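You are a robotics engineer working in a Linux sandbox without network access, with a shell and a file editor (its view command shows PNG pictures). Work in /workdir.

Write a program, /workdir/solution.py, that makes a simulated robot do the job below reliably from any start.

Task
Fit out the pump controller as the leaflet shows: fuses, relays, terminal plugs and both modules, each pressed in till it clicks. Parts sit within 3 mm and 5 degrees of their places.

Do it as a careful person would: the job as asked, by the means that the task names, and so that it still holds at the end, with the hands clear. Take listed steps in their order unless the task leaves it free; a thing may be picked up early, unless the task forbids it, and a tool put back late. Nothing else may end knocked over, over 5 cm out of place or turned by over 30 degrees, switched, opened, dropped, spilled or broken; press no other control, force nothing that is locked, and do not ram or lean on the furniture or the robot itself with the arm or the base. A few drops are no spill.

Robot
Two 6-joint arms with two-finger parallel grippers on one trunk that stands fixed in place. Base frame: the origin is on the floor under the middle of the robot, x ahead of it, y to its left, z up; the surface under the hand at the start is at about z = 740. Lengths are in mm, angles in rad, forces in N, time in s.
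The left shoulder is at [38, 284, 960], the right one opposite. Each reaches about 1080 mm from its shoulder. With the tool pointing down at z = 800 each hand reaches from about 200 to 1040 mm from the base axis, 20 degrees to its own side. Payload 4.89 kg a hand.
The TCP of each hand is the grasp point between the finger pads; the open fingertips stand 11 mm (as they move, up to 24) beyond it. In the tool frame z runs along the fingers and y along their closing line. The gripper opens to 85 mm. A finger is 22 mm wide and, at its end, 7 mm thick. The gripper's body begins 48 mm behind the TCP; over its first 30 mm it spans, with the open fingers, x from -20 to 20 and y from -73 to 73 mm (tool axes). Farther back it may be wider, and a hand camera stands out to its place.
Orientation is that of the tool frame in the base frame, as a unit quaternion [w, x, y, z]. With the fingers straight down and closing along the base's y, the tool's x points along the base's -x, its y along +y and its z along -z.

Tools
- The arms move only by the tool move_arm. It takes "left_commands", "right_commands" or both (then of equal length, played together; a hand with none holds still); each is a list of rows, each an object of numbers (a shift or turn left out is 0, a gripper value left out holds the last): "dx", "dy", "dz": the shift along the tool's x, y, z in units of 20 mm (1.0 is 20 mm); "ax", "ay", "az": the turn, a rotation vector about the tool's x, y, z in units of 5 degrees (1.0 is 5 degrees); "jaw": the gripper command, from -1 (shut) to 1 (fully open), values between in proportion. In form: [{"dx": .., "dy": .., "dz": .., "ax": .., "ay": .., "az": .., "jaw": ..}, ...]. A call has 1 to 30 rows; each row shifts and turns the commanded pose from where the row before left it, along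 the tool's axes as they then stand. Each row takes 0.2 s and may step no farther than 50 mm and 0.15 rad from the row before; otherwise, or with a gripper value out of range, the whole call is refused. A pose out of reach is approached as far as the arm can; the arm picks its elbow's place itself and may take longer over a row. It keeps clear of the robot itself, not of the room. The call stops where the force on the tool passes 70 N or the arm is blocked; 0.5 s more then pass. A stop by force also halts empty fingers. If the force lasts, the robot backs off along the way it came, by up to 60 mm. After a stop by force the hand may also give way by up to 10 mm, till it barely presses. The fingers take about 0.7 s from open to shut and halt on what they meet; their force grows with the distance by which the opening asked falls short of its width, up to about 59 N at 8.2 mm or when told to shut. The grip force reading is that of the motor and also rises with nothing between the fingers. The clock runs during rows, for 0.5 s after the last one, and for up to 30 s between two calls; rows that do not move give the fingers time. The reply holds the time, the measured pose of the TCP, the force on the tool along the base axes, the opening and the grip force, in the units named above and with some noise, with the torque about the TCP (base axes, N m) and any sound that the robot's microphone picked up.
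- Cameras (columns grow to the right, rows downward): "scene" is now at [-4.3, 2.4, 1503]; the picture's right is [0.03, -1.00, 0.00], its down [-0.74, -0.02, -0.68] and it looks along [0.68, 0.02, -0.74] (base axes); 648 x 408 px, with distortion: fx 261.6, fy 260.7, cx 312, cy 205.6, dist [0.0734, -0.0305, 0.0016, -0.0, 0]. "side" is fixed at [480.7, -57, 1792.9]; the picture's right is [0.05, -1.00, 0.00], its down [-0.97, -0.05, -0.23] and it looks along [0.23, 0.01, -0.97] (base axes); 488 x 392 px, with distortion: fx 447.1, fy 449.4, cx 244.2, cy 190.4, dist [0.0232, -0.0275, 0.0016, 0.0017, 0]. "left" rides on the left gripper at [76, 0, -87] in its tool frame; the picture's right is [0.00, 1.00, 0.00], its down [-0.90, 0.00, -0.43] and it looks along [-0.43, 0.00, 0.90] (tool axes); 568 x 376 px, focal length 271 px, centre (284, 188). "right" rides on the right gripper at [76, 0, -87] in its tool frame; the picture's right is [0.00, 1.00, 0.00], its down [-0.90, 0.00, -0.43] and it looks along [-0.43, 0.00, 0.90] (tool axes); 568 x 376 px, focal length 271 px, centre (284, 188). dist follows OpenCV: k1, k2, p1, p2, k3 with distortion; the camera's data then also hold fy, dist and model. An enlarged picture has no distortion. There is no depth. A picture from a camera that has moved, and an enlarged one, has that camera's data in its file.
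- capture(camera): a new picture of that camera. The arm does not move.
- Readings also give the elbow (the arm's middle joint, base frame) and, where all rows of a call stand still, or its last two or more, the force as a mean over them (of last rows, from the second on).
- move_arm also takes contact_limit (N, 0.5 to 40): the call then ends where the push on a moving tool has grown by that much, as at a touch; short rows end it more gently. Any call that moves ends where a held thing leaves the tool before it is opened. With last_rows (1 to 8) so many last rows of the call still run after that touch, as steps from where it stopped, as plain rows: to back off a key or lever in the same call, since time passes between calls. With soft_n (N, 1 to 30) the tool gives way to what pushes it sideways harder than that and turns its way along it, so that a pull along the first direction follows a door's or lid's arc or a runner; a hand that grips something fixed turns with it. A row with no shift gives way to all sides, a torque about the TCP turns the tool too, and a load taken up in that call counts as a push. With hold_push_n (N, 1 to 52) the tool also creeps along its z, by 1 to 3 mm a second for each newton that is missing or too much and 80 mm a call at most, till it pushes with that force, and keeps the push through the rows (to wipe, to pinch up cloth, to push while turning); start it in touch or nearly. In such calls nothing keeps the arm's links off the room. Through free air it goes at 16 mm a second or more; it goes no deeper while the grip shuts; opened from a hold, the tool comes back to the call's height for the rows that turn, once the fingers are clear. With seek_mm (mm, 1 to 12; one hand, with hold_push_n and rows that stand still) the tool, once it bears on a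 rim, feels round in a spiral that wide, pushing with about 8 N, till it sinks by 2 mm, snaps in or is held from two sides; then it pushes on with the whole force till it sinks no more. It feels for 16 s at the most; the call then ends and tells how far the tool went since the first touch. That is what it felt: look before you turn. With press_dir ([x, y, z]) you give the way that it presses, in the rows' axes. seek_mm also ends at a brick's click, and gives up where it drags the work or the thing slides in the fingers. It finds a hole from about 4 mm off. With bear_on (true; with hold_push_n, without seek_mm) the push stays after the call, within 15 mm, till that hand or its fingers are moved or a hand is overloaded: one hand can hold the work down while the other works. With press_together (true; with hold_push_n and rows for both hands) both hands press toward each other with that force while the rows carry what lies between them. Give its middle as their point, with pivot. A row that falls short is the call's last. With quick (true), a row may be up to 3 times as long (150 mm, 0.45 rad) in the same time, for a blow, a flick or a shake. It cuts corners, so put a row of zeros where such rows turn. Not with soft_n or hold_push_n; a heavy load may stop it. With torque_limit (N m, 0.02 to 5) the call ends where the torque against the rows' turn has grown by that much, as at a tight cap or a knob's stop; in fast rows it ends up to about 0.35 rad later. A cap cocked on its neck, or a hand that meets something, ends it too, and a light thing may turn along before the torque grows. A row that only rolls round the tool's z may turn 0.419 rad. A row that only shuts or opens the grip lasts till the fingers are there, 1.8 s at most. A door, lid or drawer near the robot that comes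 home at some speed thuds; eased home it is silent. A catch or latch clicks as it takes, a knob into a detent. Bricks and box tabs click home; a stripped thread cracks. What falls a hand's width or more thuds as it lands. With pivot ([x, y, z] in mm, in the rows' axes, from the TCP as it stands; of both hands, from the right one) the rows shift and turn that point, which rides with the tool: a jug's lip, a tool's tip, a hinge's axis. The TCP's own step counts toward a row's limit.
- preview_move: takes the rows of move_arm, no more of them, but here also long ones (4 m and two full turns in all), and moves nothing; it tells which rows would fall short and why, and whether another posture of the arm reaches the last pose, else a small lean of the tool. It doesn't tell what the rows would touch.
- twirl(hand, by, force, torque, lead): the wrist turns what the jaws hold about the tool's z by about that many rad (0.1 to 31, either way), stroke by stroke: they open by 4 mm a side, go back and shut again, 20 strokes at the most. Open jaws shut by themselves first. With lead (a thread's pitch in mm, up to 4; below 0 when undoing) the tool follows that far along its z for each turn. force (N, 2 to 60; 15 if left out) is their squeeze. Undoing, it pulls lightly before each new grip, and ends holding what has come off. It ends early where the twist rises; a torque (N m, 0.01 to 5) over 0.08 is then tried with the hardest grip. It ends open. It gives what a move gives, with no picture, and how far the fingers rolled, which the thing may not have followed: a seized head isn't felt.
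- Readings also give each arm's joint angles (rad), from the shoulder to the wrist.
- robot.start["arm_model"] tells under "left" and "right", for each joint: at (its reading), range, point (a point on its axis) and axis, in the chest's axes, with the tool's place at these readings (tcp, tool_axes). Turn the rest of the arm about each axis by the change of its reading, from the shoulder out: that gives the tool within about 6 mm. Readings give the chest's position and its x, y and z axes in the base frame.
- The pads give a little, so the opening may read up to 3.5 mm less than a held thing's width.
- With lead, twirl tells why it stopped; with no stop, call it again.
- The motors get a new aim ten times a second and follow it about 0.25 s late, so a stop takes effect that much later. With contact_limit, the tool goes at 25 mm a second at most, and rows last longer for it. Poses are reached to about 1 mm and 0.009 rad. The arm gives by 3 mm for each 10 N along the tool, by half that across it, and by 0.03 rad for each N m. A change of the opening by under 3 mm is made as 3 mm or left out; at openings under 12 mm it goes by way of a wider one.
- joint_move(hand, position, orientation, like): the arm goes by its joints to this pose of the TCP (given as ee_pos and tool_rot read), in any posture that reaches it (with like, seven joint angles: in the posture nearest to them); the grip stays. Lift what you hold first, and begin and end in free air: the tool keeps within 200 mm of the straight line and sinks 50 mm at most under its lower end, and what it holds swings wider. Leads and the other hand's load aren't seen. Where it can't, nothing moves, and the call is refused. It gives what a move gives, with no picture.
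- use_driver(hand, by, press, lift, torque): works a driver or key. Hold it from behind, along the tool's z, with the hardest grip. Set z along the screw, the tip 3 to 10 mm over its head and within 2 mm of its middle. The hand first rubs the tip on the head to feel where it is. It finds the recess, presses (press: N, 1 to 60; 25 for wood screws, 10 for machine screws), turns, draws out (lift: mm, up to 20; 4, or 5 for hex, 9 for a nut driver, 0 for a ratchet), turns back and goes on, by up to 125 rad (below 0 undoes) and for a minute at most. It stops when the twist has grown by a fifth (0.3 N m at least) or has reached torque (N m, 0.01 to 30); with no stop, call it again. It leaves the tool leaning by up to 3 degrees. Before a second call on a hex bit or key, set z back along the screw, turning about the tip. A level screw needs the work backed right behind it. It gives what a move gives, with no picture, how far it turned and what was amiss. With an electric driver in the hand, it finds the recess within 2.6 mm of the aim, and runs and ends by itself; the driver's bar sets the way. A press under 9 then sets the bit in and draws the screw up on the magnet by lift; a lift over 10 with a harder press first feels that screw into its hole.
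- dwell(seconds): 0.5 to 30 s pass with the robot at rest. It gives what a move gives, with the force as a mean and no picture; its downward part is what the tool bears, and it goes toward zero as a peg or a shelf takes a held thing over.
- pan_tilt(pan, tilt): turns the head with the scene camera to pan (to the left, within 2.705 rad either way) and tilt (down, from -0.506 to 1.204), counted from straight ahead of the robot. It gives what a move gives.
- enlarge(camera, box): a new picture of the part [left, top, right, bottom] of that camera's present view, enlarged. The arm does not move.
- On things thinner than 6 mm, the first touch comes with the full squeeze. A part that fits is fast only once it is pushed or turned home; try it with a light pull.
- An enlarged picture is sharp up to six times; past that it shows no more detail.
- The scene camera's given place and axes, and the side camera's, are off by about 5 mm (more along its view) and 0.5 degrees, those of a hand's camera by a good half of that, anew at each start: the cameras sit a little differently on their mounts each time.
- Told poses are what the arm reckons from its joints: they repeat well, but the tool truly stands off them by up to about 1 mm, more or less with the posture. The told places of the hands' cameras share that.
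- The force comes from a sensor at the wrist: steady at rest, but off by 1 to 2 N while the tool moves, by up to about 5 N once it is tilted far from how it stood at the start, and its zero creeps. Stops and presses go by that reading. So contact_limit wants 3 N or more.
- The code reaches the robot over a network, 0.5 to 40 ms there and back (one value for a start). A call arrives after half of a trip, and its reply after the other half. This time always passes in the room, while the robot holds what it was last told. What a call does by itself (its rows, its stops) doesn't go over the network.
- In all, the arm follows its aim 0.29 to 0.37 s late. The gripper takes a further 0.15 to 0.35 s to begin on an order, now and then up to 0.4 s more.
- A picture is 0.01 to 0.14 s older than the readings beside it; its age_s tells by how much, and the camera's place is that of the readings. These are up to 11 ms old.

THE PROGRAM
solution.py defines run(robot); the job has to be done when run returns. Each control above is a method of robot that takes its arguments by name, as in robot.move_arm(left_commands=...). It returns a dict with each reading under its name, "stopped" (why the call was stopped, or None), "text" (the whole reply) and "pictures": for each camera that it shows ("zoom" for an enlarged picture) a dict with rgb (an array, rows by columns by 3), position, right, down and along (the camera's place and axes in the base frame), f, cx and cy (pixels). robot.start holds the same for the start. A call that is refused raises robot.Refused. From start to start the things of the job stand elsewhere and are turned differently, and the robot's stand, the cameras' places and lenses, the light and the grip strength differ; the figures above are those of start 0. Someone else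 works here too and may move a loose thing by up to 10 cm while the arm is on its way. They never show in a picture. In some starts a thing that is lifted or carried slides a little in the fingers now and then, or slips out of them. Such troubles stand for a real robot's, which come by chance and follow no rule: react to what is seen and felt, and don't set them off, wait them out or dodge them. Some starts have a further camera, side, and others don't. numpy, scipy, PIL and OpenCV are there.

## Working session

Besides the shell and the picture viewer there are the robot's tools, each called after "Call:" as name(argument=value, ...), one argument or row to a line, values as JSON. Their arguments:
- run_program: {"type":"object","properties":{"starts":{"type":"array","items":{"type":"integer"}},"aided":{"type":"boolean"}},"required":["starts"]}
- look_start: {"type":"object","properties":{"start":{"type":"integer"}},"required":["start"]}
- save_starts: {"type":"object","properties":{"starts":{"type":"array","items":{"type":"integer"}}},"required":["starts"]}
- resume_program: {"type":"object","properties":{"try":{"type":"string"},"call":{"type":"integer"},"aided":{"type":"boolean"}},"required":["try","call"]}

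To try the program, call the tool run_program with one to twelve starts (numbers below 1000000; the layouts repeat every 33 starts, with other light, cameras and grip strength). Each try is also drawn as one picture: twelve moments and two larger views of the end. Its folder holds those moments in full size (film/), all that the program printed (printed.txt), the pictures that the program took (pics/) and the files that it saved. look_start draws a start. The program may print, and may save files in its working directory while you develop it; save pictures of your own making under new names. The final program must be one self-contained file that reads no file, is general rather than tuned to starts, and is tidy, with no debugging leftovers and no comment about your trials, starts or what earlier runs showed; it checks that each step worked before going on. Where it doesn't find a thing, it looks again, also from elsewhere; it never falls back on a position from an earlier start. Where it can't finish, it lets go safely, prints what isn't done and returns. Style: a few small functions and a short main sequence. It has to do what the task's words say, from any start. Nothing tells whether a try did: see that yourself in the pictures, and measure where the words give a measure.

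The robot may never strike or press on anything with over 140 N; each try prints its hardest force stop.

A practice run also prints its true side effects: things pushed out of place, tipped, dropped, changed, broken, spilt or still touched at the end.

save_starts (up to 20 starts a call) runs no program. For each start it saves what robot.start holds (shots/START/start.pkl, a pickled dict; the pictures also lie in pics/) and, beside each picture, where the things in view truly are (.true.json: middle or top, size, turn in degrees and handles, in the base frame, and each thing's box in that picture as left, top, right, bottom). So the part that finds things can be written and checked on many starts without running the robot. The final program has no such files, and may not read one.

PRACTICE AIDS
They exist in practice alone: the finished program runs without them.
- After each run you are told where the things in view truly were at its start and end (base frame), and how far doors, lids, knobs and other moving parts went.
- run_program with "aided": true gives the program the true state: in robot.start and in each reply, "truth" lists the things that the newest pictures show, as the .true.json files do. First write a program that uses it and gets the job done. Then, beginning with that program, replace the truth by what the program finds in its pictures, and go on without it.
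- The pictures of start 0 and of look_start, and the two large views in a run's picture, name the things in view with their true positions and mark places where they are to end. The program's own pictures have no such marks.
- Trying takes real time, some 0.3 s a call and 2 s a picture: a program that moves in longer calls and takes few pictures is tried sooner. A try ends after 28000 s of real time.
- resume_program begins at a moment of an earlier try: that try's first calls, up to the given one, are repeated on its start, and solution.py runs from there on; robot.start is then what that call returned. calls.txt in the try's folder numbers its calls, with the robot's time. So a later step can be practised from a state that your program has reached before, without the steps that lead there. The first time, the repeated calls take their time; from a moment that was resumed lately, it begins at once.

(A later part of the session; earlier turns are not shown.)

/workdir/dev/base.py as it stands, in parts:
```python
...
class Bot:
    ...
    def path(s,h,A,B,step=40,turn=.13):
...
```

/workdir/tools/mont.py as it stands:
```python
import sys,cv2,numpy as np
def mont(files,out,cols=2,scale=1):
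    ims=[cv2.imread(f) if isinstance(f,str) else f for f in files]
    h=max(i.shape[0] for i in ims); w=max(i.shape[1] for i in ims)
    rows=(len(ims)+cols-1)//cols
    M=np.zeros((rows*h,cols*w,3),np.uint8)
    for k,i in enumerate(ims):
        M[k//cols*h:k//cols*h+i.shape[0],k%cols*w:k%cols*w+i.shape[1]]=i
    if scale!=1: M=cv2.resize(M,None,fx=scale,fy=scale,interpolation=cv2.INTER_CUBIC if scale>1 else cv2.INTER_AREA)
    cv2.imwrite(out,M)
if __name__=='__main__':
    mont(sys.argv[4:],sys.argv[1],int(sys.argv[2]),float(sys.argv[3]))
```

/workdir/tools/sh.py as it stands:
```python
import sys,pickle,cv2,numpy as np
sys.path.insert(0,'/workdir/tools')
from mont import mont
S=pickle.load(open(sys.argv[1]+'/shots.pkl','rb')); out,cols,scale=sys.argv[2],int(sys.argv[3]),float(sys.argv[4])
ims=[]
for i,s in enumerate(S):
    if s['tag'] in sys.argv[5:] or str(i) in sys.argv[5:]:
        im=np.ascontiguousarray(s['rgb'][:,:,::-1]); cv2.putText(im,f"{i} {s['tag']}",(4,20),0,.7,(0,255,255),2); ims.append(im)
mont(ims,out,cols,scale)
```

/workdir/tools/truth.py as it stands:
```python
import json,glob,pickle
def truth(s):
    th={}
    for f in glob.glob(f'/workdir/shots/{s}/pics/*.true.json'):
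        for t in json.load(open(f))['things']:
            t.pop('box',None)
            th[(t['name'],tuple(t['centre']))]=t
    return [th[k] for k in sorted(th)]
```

```bash
cd /workdir && cat dev/dims.py dev/cal.py; cat dev/dims_*.json; echo; python3 -c "
import sys; sys.path.insert(0,'tools')
from truth import truth
for t in truth(0): print(t)
"
```

```text
import sys; sys.path.insert(0,'dev')
from cal import A,B,mont,cv2,np
from lib0 import *
import json,os
def stub(x,y,l,b):
    c=block(x,y,(-l+b,0)); return np.vstack([c,(c-np.sign(c-c.mean(0))*b)*[1,1,0]-[0,0,l]])
def relay(p):
    return [('black',block(p['bx'],p['by'],(0,p['bh']),p['bb'])),('orange',block(p['cx'],p['cy'],(p['c0'],p['c1']),p['cb']))]+[('steel',lathe(x,y,(p['pr'],0),(p['pr'],-p['pl']+.5),(p['pr']-.4,-p['pl']),sides=12)) for x,y in((-8,6),(-8,-6),(8,3.5),(8,-3.5))]
def plug(n):
  def f(p):
    w=n*p['pitch']; xs=(np.arange(n)-(n-1)/2)*p['pitch']
    return [('orange',block(w+p['dw'],p['by'],(0,p['bh']),p['bb'])),('orange',stub(w-p['dn'],(p['n0'],p['n1']),p['nl'],p['nb']))]+[('steel',lathe(x,p['sy'],(p['sr'],p['bh']),(p['sr2'],p['bh']+p['sh']),sides=8)) for x in xs]+[('black',block(span(x,p['hw']),(-p['by']/2-.1,-7),(p['h0'],p['h1']))) for x in xs]
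  return f
def net(p):
    h=p['bh']
    return [('black',block(p['bx'],p['by'],(0,h),p['bb'])),('gold',stub((p['t0'],p['t1']),p['tt'],p['tl'],p['tb'])),('gold',stub((p['t2'],p['t3']),p['tt'],p['tl'],p['tb'])),
      ('white',block((p['j0'],p['j1']),p['jy'],(h-1,h+p['jh']))),('black',block((p['k0'],p['k1']),(p['k2'],p['k3']),(h-1,h+p['jh']+.1))),('green',block((p['l0'],p['l1']),p['ly'],(h-1,h+p['lh']))),('white',block(p['ax'],(-p['by']/2-.1,-8),(p['a0'],p['a1'])))]
def disp(p):
    h=p['bh']
    return [('white',block(p['bx'],p['by'],(0,h),p['bb'])),('black',stub(p['cx'],(p['c0'],p['c1']),p['cl'],p['cb'])),('lcd',block(p['lx'],(p['l0'],p['l1']),(h-1,h+p['lh'])))]+[('white',lathe(s*p['px'],p['py'],(p['pr'],0),(p['pr'],-p['pl']+1.2),(p['pr']-.6,-p['pl']),sides=12)) for s in(-1,1)]+[('black',lathe(s*p['kx'],p['ky'],(p['kr'],h-1),(p['kr'],h+p['lh']))) for s in(-1,0,1)]
def fuse(p):
    L=lambda *r:lathe(0,0,*r,sides=24)[:,::-1]
    return [('white',L((p['r'],-p['l']),(p['r'],p['l']))),('green',L((p['r']+.06,-p['g']),(p['r']+.06,p['g'])))]+[('steel',L((p['R'],s*p['c0']),(p['R'],s*(p['c1']-p['b'])),(p['R']-p['b'],s*p['c1']))) for s in(-1,1)]
def ctrl(p):
    z=p['z']; S=[('green',block(300,150,(14.4,z)))]
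    for x in(-120,-65,-10):
        S+=[('grey',block(span(x,p['rx']),span(48,p['ry']),(16,p['rz'])))]+[('black',block(span(x+a,p['hw']),span(48+b,p['hw']),(27,p['rz']+.03))) for a,b in((-8,6),(-8,-6),(8,3.5),(8,-3.5))]
        S+=[('black',block(sorted((x+s*p['f0'],x+s*p['f1'])),span(p['fy'],p['fw']),(16,p['fz']),.6)) for s in(-1,1)]
    for x,n in((-120,3),(-60,4),(p['xb'],5)):
        w=n*7.62
        S+=[('o',block(span(x,w+p['ho']),(p['y0'],p['y1']),(16,p['hz']))),('o',block(span(x,w+p['hi']),(p['y2'],p['y3']),(20,p['hz']+.03))),('o',block(span(x,w+p['wo']),(p['y4'],p['y5']),(16,p['wz']),.4))]
    S+=[('w',block((p['n0'],p['n1']),(p['n2'],p['n3']),(16,p['nz']))),('b',block((p['s0'],p['s1']),span(48,p['sw']),(20,p['nz']+.03))),('b',block((p['s2'],p['s3']),span(48,p['sw']),(20,p['nz']+.03)))]
    S+=[('w',block((p['d0'],p['d1']),(p['d2'],p['d3']),(16,p['dz']))),('b',block(span(100,p['ex']),(p['e0'],p['e1']),(20,p['dz']+.03)))]
    for x in(78,122): S+=[('w',lathe(x,p['py'],(p['pR'],16),(p['pR'],p['pz']))),('b',lathe(x,p['py'],(p['pi'],20),(p['pi'],p['pz']+.03)))]
    S+=[('b',block((p['t0'],p['t1']),(p['t2'],p['t3']),(14,p['tz']),p['tb'])),('w',block((p['u0'],p['u1']),(p['u2'],p['u3']),(40,p['tz']+.1)))]
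    return S
P={'ctrl':dict(z=16,rx=34,ry=28,rz=28,hw=5,f0=10.5,f1=22.5,fy=-4,fw=16,fz=20,xb=8,ho=4,y0=-60.3,y1=-47.7,hz=25.5,hi=.5,y2=-59,y3=-49,wo=4,y4=-47,y5=-45.5,wz=30,n0=33,n1=81,n2=42,n3=54,nz=27,s0=36.5,s1=49.3,s2=50.7,s3=77.5,sw=4.4,d0=85,d1=115,d2=-29.5,d3=-18.5,dz=27,ex=26.5,e0=-27.7,e1=-20.3,py=-48,pR=5,pz=26.3,pi=3,t0=102,t1=146,t2=20,t3=68,tz=45,tb=3,u0=110,u1=138,u2=33,u3=55),'relay':dict(bx=28,by=22,bh=5,bb=.6,cx=27.4,cy=21.4,c0=4.5,c1=36,cb=1.5,pr=1,pl=8),
 'plug':dict(pitch=7.6,dw=0,by=16,bh=16,bb=1,dn=1,n0=-2.5,n1=6.5,nl=8,nb=.8,sy=1,sr=2.3,sr2=1.5,sh=.8,hw=4.6,h0=4,h1=10),
 'net':dict(bx=46,by=18,bh=36,bb=1,t0=-19.5,t1=-9,t2=-5.5,t3=19.5,tt=1.6,tl=7.5,j0=-17,j1=-1,jy=14,jh=.4,k0=-15,k1=-3,k2=-5,k3=5,l0=10,l1=14,ly=4,lh=.5,ax=36,a0=13,a1=23),
 'disp':dict(bx=56,by=38,bh=14,bb=1.5,cx=24,c0=9.5,c1=14.5,cl=8,cb=.6,lx=45,l0=-4,l1=14,lh=.2,px=22,py=-12,pr=1.7,pl=10,kx=13,ky=-13,kr=3),
 'fuse':dict(r=4.9,l=9.5,g=1.3,R=5,c0=10.4,c1=19,b=.5)}
if os.path.exists('dev/dims.json'): P.update(json.load(open('dev/dims.json')))
def fingers(w):
    t=24-max(0,w/2-5)**2/108
    return Shape([('black',block(23,sorted((s*(w/2+.3),s*(w/2+14))),(-40,t))) for s in(-1,1)])
def tv(tag): return [View(s,s['C']) for s in A if s['tag']==tag]
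def hv(tag): return [View(s,inv(s['Ts']['right'])@s['C'],[(fingers(s['op']['right']),np.eye(4))]) for s in B if s['tag']==tag or s['tag']==tag+'o']
def lying(c,yaw): return [pose(c)@turn(Z*np.radians(yaw+k))@turn(X*s*np.pi/2) for s in(-1,1) for k in (0,180)]
def held(c): return [pose(c)@pose(axes=r.as_matrix()) for r in Rotation.create_group('O') if abs(r.as_matrix()[1,0])>.9]
sets={'ctrl':[(ctrl,[View(s,s['C']) for s in B[9:49] if s['tag']!='ctrlR'],[pose((653.1,-34.4,762.5+7))])],
'relay':[(relay,tv('relay'),lying((713,300,761),-113)),(relay,tv('relay2'),lying((832,161,751),-40))],
'plug':[(plug(4),tv('plugO'),lying((717,-162,748),-36)),(plug(5),tv('plugB'),lying((679,-287,748),38)),(plug(3),tv('plugG'),lying((850,-283,758),-146)),(plug(4),hv('plugH'),held((0,0,14)))],
'net':[(net,tv('net'),lying((898,-266,759),-88)),(net,hv('netH'),held((0,0,13)))],
'disp':[(disp,tv('disp'),[pose((846,-388,753))@turn(Z*np.radians(60))]),(disp,hv('dispH'),held((0,0,20)))],
'fuse':[(fuse,tv('fuse'),[pose((685,120,745))@turn(Z*np.radians(85))])]}
def draw(sh,T,v,k=1):
    im=cv2.resize(np.uint8(np.clip(v.rgb[:,:,::-1]*1.2,0,255)),None,fx=k,fy=k)
    for q in v.project(carry(T,visible_edges(sh,T,v)[0]))[0]: cv2.circle(im,tuple(int(a) for a in ((q+.5)*k-.5)*16),12,(255,0,255),-1,cv2.LINE_AA,4)
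    return im
def score(sh,T,v):
    pts,d,w=visible_edges(sh,T,v)
    if len(pts)<5: return 0,0
    a,e,m=edge_errors(v,carry(T,pts),d@T[:3,:3].T,.06); return (m*w*np.exp(-(e/.2)**2)).sum(),w.sum()
if __name__=='__main__':
  ims=[]
  for name in sys.argv[2:]:
    p=P[name]; S=[]
    for f,vs,T0 in sets[name]:
        sh=Shape(f(p)); r=[snap(sh,T@pose(-sh.middle),vs,(.5,.35,.18,.09)) for T in T0]; print(name,[round(a[1],2) for a in r]); S.append([f,vs,max(r,key=lambda a:a[1])[0]])
    for sweep,rng in enumerate(eval(sys.argv[1])):
        Ts=[]
        for s in S:
            sh=Shape(s[0](p)); s[2]=snap(sh,s[2],s[1])[0]; Ts.append([snap(sh,s[2],s[1][i+1:]+s[1][:i+1],(.18,.09),play=.25)[2] if name!='ctrl' else snap(sh,s[2],s[1][i//8*8:i//8*8+8],play=.001)[0] for i in range(len(s[1]))])
        if not rng: break
        def total(p):
            t=0
            for s,T in zip(S,Ts):
                sol=s[0](p); sol=sol if name!='ctrl' else [a for a in sol if near(a)]; sh=Shape(sol,2); r=np.sum([score(sh,a,v) for a,v in zip(T,s[1])],0); t+=r[0]-.3*r[1]
            return t
        for k in p:
            ch=np.array([a[1].mean(0) for a,b in zip(S[0][0](p),S[0][0]({**p,k:p[k]+.1})) if abs(a[1]-b[1]).max()>0]); near=lambda a:norm(ch-a[1].mean(0),axis=1).min()<18
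            c=[p[k]+d for d in np.linspace(-rng,rng,9)*(.1 if k=='pitch' else 1) if p[k]<0 or p[k]+d>(.65 if k=='pr' else .04) or k in('dw','sy')]; v=[total({**p,k:a}) for a in c]; p[k]=round(c[int(np.argmax(v))],3)
        print(name,round(max(v)),p,flush=True)
    for s,T in zip(S,Ts):
        for i in ((1,3) if name!='ctrl' else (1,2,5,6,7,9,10,13,14,15,18,23)): ims.append(draw(Shape(s[0](p)),T[i],s[1][i]))
    json.dump(p,open(f'dev/dims_{name}.json','w'))
  mont(ims,f'/tmp/d_{sys.argv[2]}.png',4,.85)
import sys,pickle,cv2,numpy as np
sys.path.insert(0,'/workdir/dev'); sys.path.insert(0,'/workdir/tools')
from base import pose,rv,inv,unit
from mont import mont
np.set_printoptions(linewidth=200,suppress=True,precision=2)
A=pickle.load(open('/workdir/runs/005_start0/shots.pkl','rb')); B=pickle.load(open('/workdir/runs/006_start0/shots.pkl','rb'))
x,Ts=pickle.load(open('/workdir/dev/ba.pkl','rb'))
E={h:pose(rv(x[k*6:k*6+3]/57.3),x[k*6+3:k*6+6]) for k,h in enumerate(('left','right'))}
def camT(s): 
    R=np.array([s['right'],s['down'],s['along']]).T; u,_,v=np.linalg.svd(R); return pose(u@v,s['position'])
for s in A+B: s['C']=camT(s)@E[s['hand']]
for s,T in zip(B[:49]+A[60:],Ts): s['C']=T
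def ray(s,u,v): return s['C'][:3,3],unit(s['C'][:3,:3]@[(u-s['cx'])/s['f'],(v-s['cy'])/s['f'],1])
def tri(obs,frame=lambda s:np.eye(4)):
    M=np.zeros((3,3));b=np.zeros(3);L=[]
    for s,u,v in obs:
        o,d=ray(s,u,v); F=inv(frame(s)); o=F[:3,:3]@o+F[:3,3]; d=F[:3,:3]@d; P=np.eye(3)-np.outer(d,d); M+=P;b+=P@o;L.append((o,P))
    p=np.linalg.solve(M,b); return p,round(max(np.linalg.norm(P@(p-o)) for o,P in L),2)
def ortho(s,F,xr,yr,k):
    X,Y=np.meshgrid(np.arange(xr[0],xr[1],1/k)+.5/k,np.arange(yr[1],yr[0],-1/k)-.5/k); M=inv(s['C'])@F
    c=X[...,None]*M[:3,0]+Y[...,None]*M[:3,1]+M[:3,3]; uv=(c[...,:2]/c[...,2:]*s['f']+[s['cx']-.5,s['cy']-.5]).astype(np.float32)
    return cv2.remap(s['rgb'][:,:,::-1],uv,None,cv2.INTER_LINEAR)
def grid(im,xr,yr,k,st=10):
    o=im.copy()
    for x in range(int(np.ceil(xr[0]/st)*st),int(xr[1]),st): u=int((x-xr[0])*k); cv2.line(o,(u,0),(u,9999),(255,255,0),1)
    for y in range(int(np.ceil(yr[0]/st)*st),int(yr[1]),st): v=int((yr[1]-y)*k); cv2.line(o,(0,v),(9999,v),(255,255,0),1)
    im=cv2.addWeighted(im,.7,o,.3,0)
    for x in range(int(np.ceil(xr[0]/st)*st),int(xr[1]),st): cv2.putText(im,str(x),(int((x-xr[0])*k)-10,11),0,.38,(0,255,255),1)
    for y in range(int(np.ceil(yr[0]/st)*st),int(yr[1]),st): cv2.putText(im,str(y),(0,int((yr[1]-y)*k)+4),0,.38,(0,255,255),1)
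    return im
{"z": 15.895, "rx": 34.03, "ry": 28.03, "rz": 27.94, "hw": 5.33, "f0": 10.425, "f1": 22.53, "fy": -3.955, "fw": 16.095, "fz": 23.01, "xb": 8.15, "ho": 4.14, "y0": -60.63, "y1": -47.355, "hz": 25.5, "hi": 0.75, "y2": -59.325, "y3": -48.525, "wo": 4.08, "y4": -47.39, "y5": -45.3, "wz": 29.6, "n0": 32.68, "n1": 80.83, "n2": 41.955, "n3": 54.105, "nz": 26.91, "s0": 36.285, "s1": 49.125, "s2": 50.275, "s3": 76.99, "sw": 4.325, "d0": 84.71, "d1": 114.895, "d2": -29.53, "d3": -18.425, "dz": 27.02, "ex": 27.32, "e0": -27.825, "e1": -20.08, "py": -48.0, "pR": 5.165, "pz": 26.95, "pi": 3.455, "t0": 99.79, "t1": 144.225, "t2": 17.1, "t3": 62.24, "tz": 45.765, "tb": 2.0, "u0": 109.525, "u1": 134.775, "u2": 28.775, "u3": 51.345}{"bx": 56.1, "by": 38.1, "bh": 14.275, "bb": 1.5, "cx": 24.025, "c0": 9.55, "c1": 14.45, "cl": 8.4, "cb": 1.1, "lx": 44.6, "l0": -4.125, "l1": 13.9, "lh": 0.225, "px": 22.05, "py": -12.025, "pr": 1.8, "pl": 9.875, "kx": 12.7, "ky": -12.7, "kr": 2.9}{"r": 4.925, "l": 9.25, "g": 1.325, "R": 5.075, "c0": 9.325, "c1": 19.0, "b": 0.8}{"bx": 46.0, "by": 18.025, "bh": 36.0, "bb": 1.2, "t0": -19.05, "t1": -9.0, "t2": -5.05, "t3": 19.05, "tt": 1.675, "tl": 8.025, "j0": -17.1, "j1": -0.9, "jy": 14.1, "jh": 0.4, "k0": -15.05, "k1": -2.975, "k2": -5.075, "k3": 5.125, "l0": 10.9, "l1": 15.1, "ly": 4.225, "lh": 0.55, "ax": 36.275, "a0": 12.0, "a1": 22.025, "tb": 0.4}{"pitch": 7.622, "dw": -0.0, "by": 16.5, "bh": 16.45, "bb": 1.0, "dn": 2.0, "n0": -3.075, "n1": 6.2, "nl": 8.525, "nb": 0.725, "sy": -0.9, "sr": 2.375, "sr2": 1.95, "sh": 0.9, "hw": 4.6, "h0": 4.25, "h1": 10.5}{"bx": 27.9, "by": 21.925, "bh": 5.05, "bb": 0.525, "cx": 27.6, "cy": 21.65, "c0": 5.05, "c1": 36.0, "cb": 1.5, "pr": 1.325, "pl": 7.85}
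{'name': 'display module', 'centre': [846.0, -388.0, 753.0], 'size': [56.0, 38.0, 24.0], 'yaw': 60.0, 'tilt': 1, 'foot_top_z': [740.0, 765.0]}
{'name': 'network module', 'centre': [898.0, -266.0, 759.0], 'size': [46.0, 18.0, 44.0], 'yaw': -88.0, 'tilt': 90, 'foot_top_z': [750.0, 768.0]}
{'name': 'parts board', 'centre': [709.0, 310.0, 751.0], 'size': [170.0, 190.0, 22.0], 'yaw': -99.0, 'tilt': 0, 'foot_top_z': [740.0, 762.0]}
{'name': 'pump controller', 'centre': [653.0, -34.0, 762.0], 'size': [320.0, 170.0, 45.0], 'yaw': 0.0, 'tilt': 0, 'foot_top_z': [740.0, 785.0]}
{'name': 'pump fuse', 'centre': [685.0, 120.0, 745.0], 'size': [38.0, 10.0, 10.0], 'yaw': 85.0, 'tilt': 0, 'foot_top_z': [740.0, 750.0]}
{'name': 'pump fuse', 'centre': [746.0, 83.0, 745.0], 'size': [38.0, 10.0, 10.0], 'yaw': 36.0, 'tilt': 0, 'foot_top_z': [740.0, 750.0]}
{'name': 'pump fuse', 'centre': [949.0, 225.0, 745.0], 'size': [38.0, 10.0, 10.0], 'yaw': 101.0, 'tilt': 0, 'foot_top_z': [740.0, 750.0]}
{'name': 'pump relay', 'centre': [713.0, 300.0, 761.0], 'size': [28.0, 22.0, 44.0], 'yaw': -113.0, 'tilt': 90, 'foot_top_z': [750.0, 772.0]}
{'name': 'pump relay', 'centre': [832.0, 161.0, 751.0], 'size': [28.0, 22.0, 44.0], 'yaw': -40.0, 'tilt': 90, 'foot_top_z': [740.0, 762.0]}
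{'name': 'pump relay', 'centre': [917.0, 3.0, 751.0], 'size': [28.0, 22.0, 44.0], 'yaw': -7.0, 'tilt': 90, 'foot_top_z': [740.0, 762.0]}
{'name': 'terminal plug', 'centre': [679.0, -287.0, 748.0], 'size': [38.0, 16.0, 25.0], 'yaw': 38.0, 'tilt': 90, 'foot_top_z': [740.0, 756.0]}
{'name': 'terminal plug', 'centre': [717.0, -162.0, 748.0], 'size': [30.0, 16.0, 25.0], 'yaw': -36.0, 'tilt': 90, 'foot_top_z': [740.0, 756.0]}
{'name': 'terminal plug', 'centre': [850.0, -283.0, 758.0], 'size': [23.0, 16.0, 25.0], 'yaw': -146.0, 'tilt': 90, 'foot_top_z': [750.0, 766.0]}
```

View /workdir/start0/pics/000_scene.png

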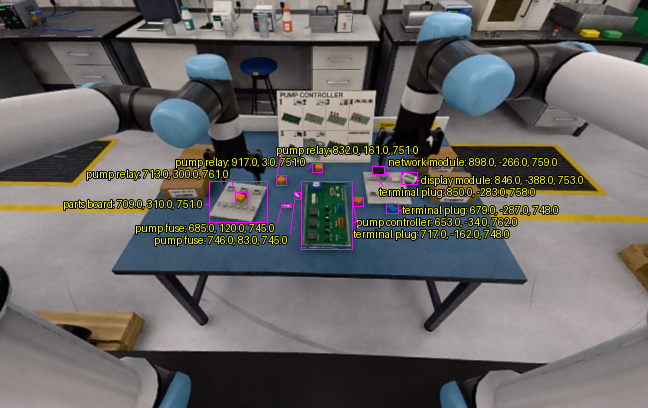

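```bash
cd /workdir && python3 tools/sh.py runs/005_start0 /tmp/m.png 4 0.7 boardL boardR ctrl && python3 -c "
import pickle
for r in ('003','004','005','006','007'):
    try:
        S=pickle.load(open(f'runs/{r}_start0/shots.pkl','rb')); print(r,[(i,s['tag']) for i,s in enumerate(S)])
    except Exception as e: print(r,e)
"; ls runs/003_start0 runs/003_start0/pics | head -50
```

```text
003 [Errno 2] No such file or directory: 'runs/003_start0/shots.pkl'
004 [(0, 'relay'), (1, 'relay'), (2, 'relay'), (3, 'relay'), (4, 'fuse'), (5, 'fuse'), (6, 'fuse'), (7, 'fuse'), (8, 'wide'), (9, 'plug'), (10, 'plug'), (11, 'plug'), (12, 'plug'), (13, 'disp'), (14, 'disp'), (15, 'disp'), (16, 'disp')]
005 [(0, 'relay'), (1, 'relay'), (2, 'relay'), (3, 'relay'), (4, 'relay'), (5, 'relay'), (6, 'relay'), (7, 'relay'), (8, 'fuse'), (9, 'fuse'), (10, 'fuse'), (11, 'fuse'), (12, 'relay2'), (13, 'relay2'), (14, 'relay2'), (15, 'relay2'), (16, 'relay2'), (17, 'relay2'), (18, 'boardL'), (19, 'boardL'), (20, 'boardL'), (21, 'boardL'), (22, 'wide'), (23, 'plugO'), (24, 'plugO'), (25, 'plugO'), (26, 'plugO'), (27, 'plugO'), (28, 'plugO'), (29, 'plugO'), (30, 'plugB'), (31, 'plugB'), (32, 'plugB'), (33, 'plugB'), (34, 'plugB'), (35, 'plugB'), (36, 'plugB'), (37, 'plugG'), (38, 'plugG'), (39, 'plugG'), (40, 'plugG'), (41, 'plugG'), (42, 'plugG'), (43, 'plugG'), (44, 'net'), (45, 'net'), (46, 'net'), (47, 'net'), (48, 'net'), (49, 'disp'), (50, 'disp'), (51, 'disp'), (52, 'disp'), (53, 'disp'), (54, 'disp'), (55, 'disp'), (56, 'boardR'), (57, 'boardR'), (58, 'boardR'), (59, 'boardR'), (60, 'ctrl'), (61, 'ctrl'), (62, 'ctrl'), (63, 'ctrl'), (64, 'ctrl')]
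006 [(0, 'ctrlL'), (1, 'ctrlL'), (2, 'ctrlL'), (3, 'ctrlL'), (4, 'ctrlL'), (5, 'ctrlL'), (6, 'ctrlL'), (7, 'ctrlL'), (8, 'ctrlL'), (9, 'ctrlR'), (10, 'rs'), (11, 'clip'), (12, 'hs'), (13, 'hg'), (14, 'hb'), (15, 'ctrlR'), (16, 'ns'), (17, 'ds'), (18, 'tr'), (19, 'ctrlR'), (20, 'rs'), (21, 'clip'), (22, 'hs'), (23, 'hg'), (24, 'hb'), (25, 'ctrlR'), (26, 'ns'), (27, 'ds'), (28, 'tr'), (29, 'ctrlR'), (30, 'rs'), (31, 'clip'), (32, 'hs'), (33, 'hg'), (34, 'hb'), (35, 'ctrlR'), (36, 'ns'), (37, 'ds'), (38, 'tr'), (39, 'ctrlR'), (40, 'rs'), (41, 'clip'), (42, 'hs'), (43, 'hg'), (44, 'hb'), (45, 'ctrlR'), (46, 'ns'), (47, 'ds'), (48, 'tr'), (49, 'grip'), (50, 'own'), (51, 'grip'), (52, 'own'), (53, 'grip'), (54, 'own'), (55, 'grip'), (56, 'own'), (57, 'gripw'), (58, 'grip'), (59, 'own'), (60, 'grip'), (61, 'own'), (62, 'gripw'), (63, 'own'), (64, 'own'), (65, 'plugHo'), (66, 'plugH'), (67, 'plugH'), (68, 'plugH'), (69, 'plugH'), (70, 'plugH'), (71, 'plugH'), (72, 'plugH'), (73, 'own'), (74, 'own'), (75, 'netHo'), (76, 'netH'), (77, 'netH'), (78, 'netH'), (79, 'netH'), (80, 'netH'), (81, 'netH'), (82, 'netH'), (83, 'own'), (84, 'own'), (85, 'dispHo'), (86, 'dispH'), (87, 'dispH'), (88, 'dispH'), (89, 'dispH'), (90, 'dispH'), (91, 'dispH'), (92, 'dispH')]
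007 [Errno 2] No such file or directory: 'runs/007_start0/shots.pkl'
runs/003_start0:
calls.txt
film
film.png
pics
printed.txt
solution.py

runs/003_start0/pics:
000_left.json
000_left.png
000_right.json
000_right.png
000_scene.json
000_scene.png
000_side.json
000_side.png
001_zoom.json
001_zoom.png
002_zoom.json
002_zoom.png
003_zoom.json
003_zoom.png
004_zoom.json
004_zoom.png
005_zoom.json
005_zoom.png
006_zoom.json
006_zoom.png
007_zoom.json
007_zoom.png
008_zoom.json
008_zoom.png
009_zoom.json
009_zoom.png
010_zoom.json
010_zoom.png
011_zoom.json
011_zoom.png
012_zoom.json
012_zoom.png
013_zoom.json
013_zoom.png
014_zoom.json
014_zoom.png
```

```bash
cd /workdir && python3 tools/sh.py runs/005_start0 /tmp/m.png 4 0.7 0 2 8 12 18 22 23 30 37 44 49 56 60 61 62 57 && python3 tools/mont.py /tmp/m2.png 4 0.65 runs/003_start0/pics/0*_zoom.png
```

```text
(no output)
```

View /tmp/m.png

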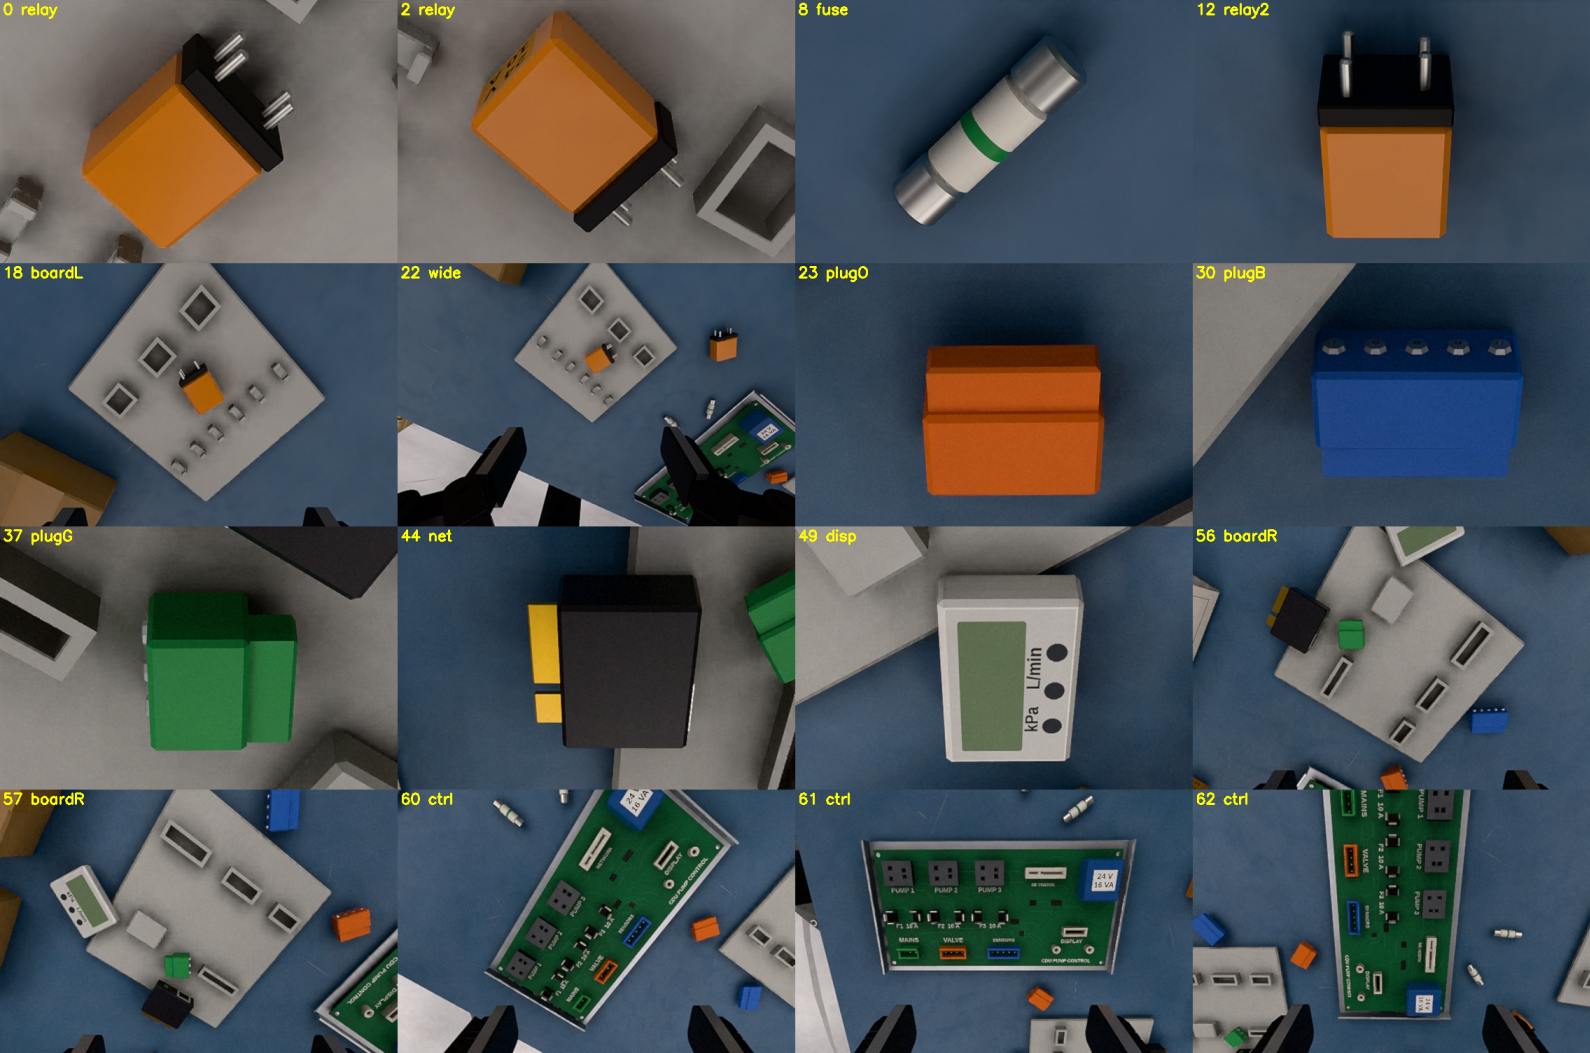

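View /tmp/m2.png

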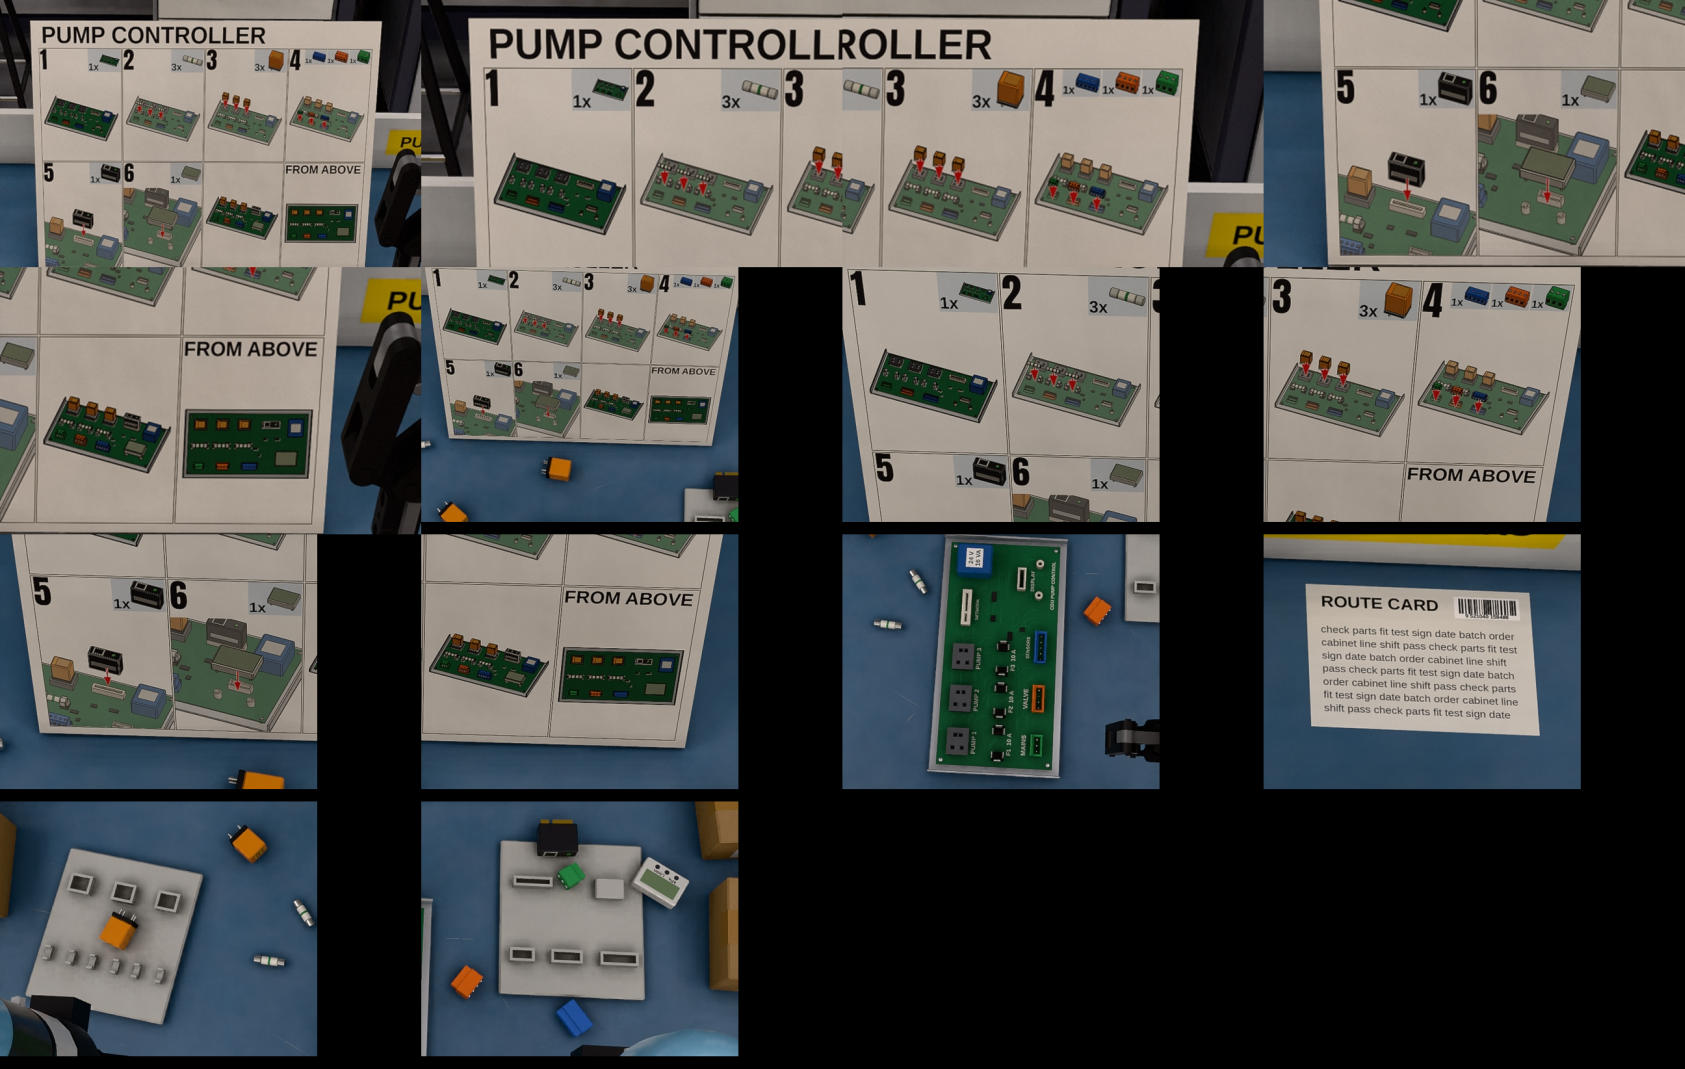

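```bash
cd /workdir
python3 tools/sh.py runs/006_start0 /tmp/m.png 3 1 0 1 2 3 4 5 6 7 8
```

```text
(no output)
```

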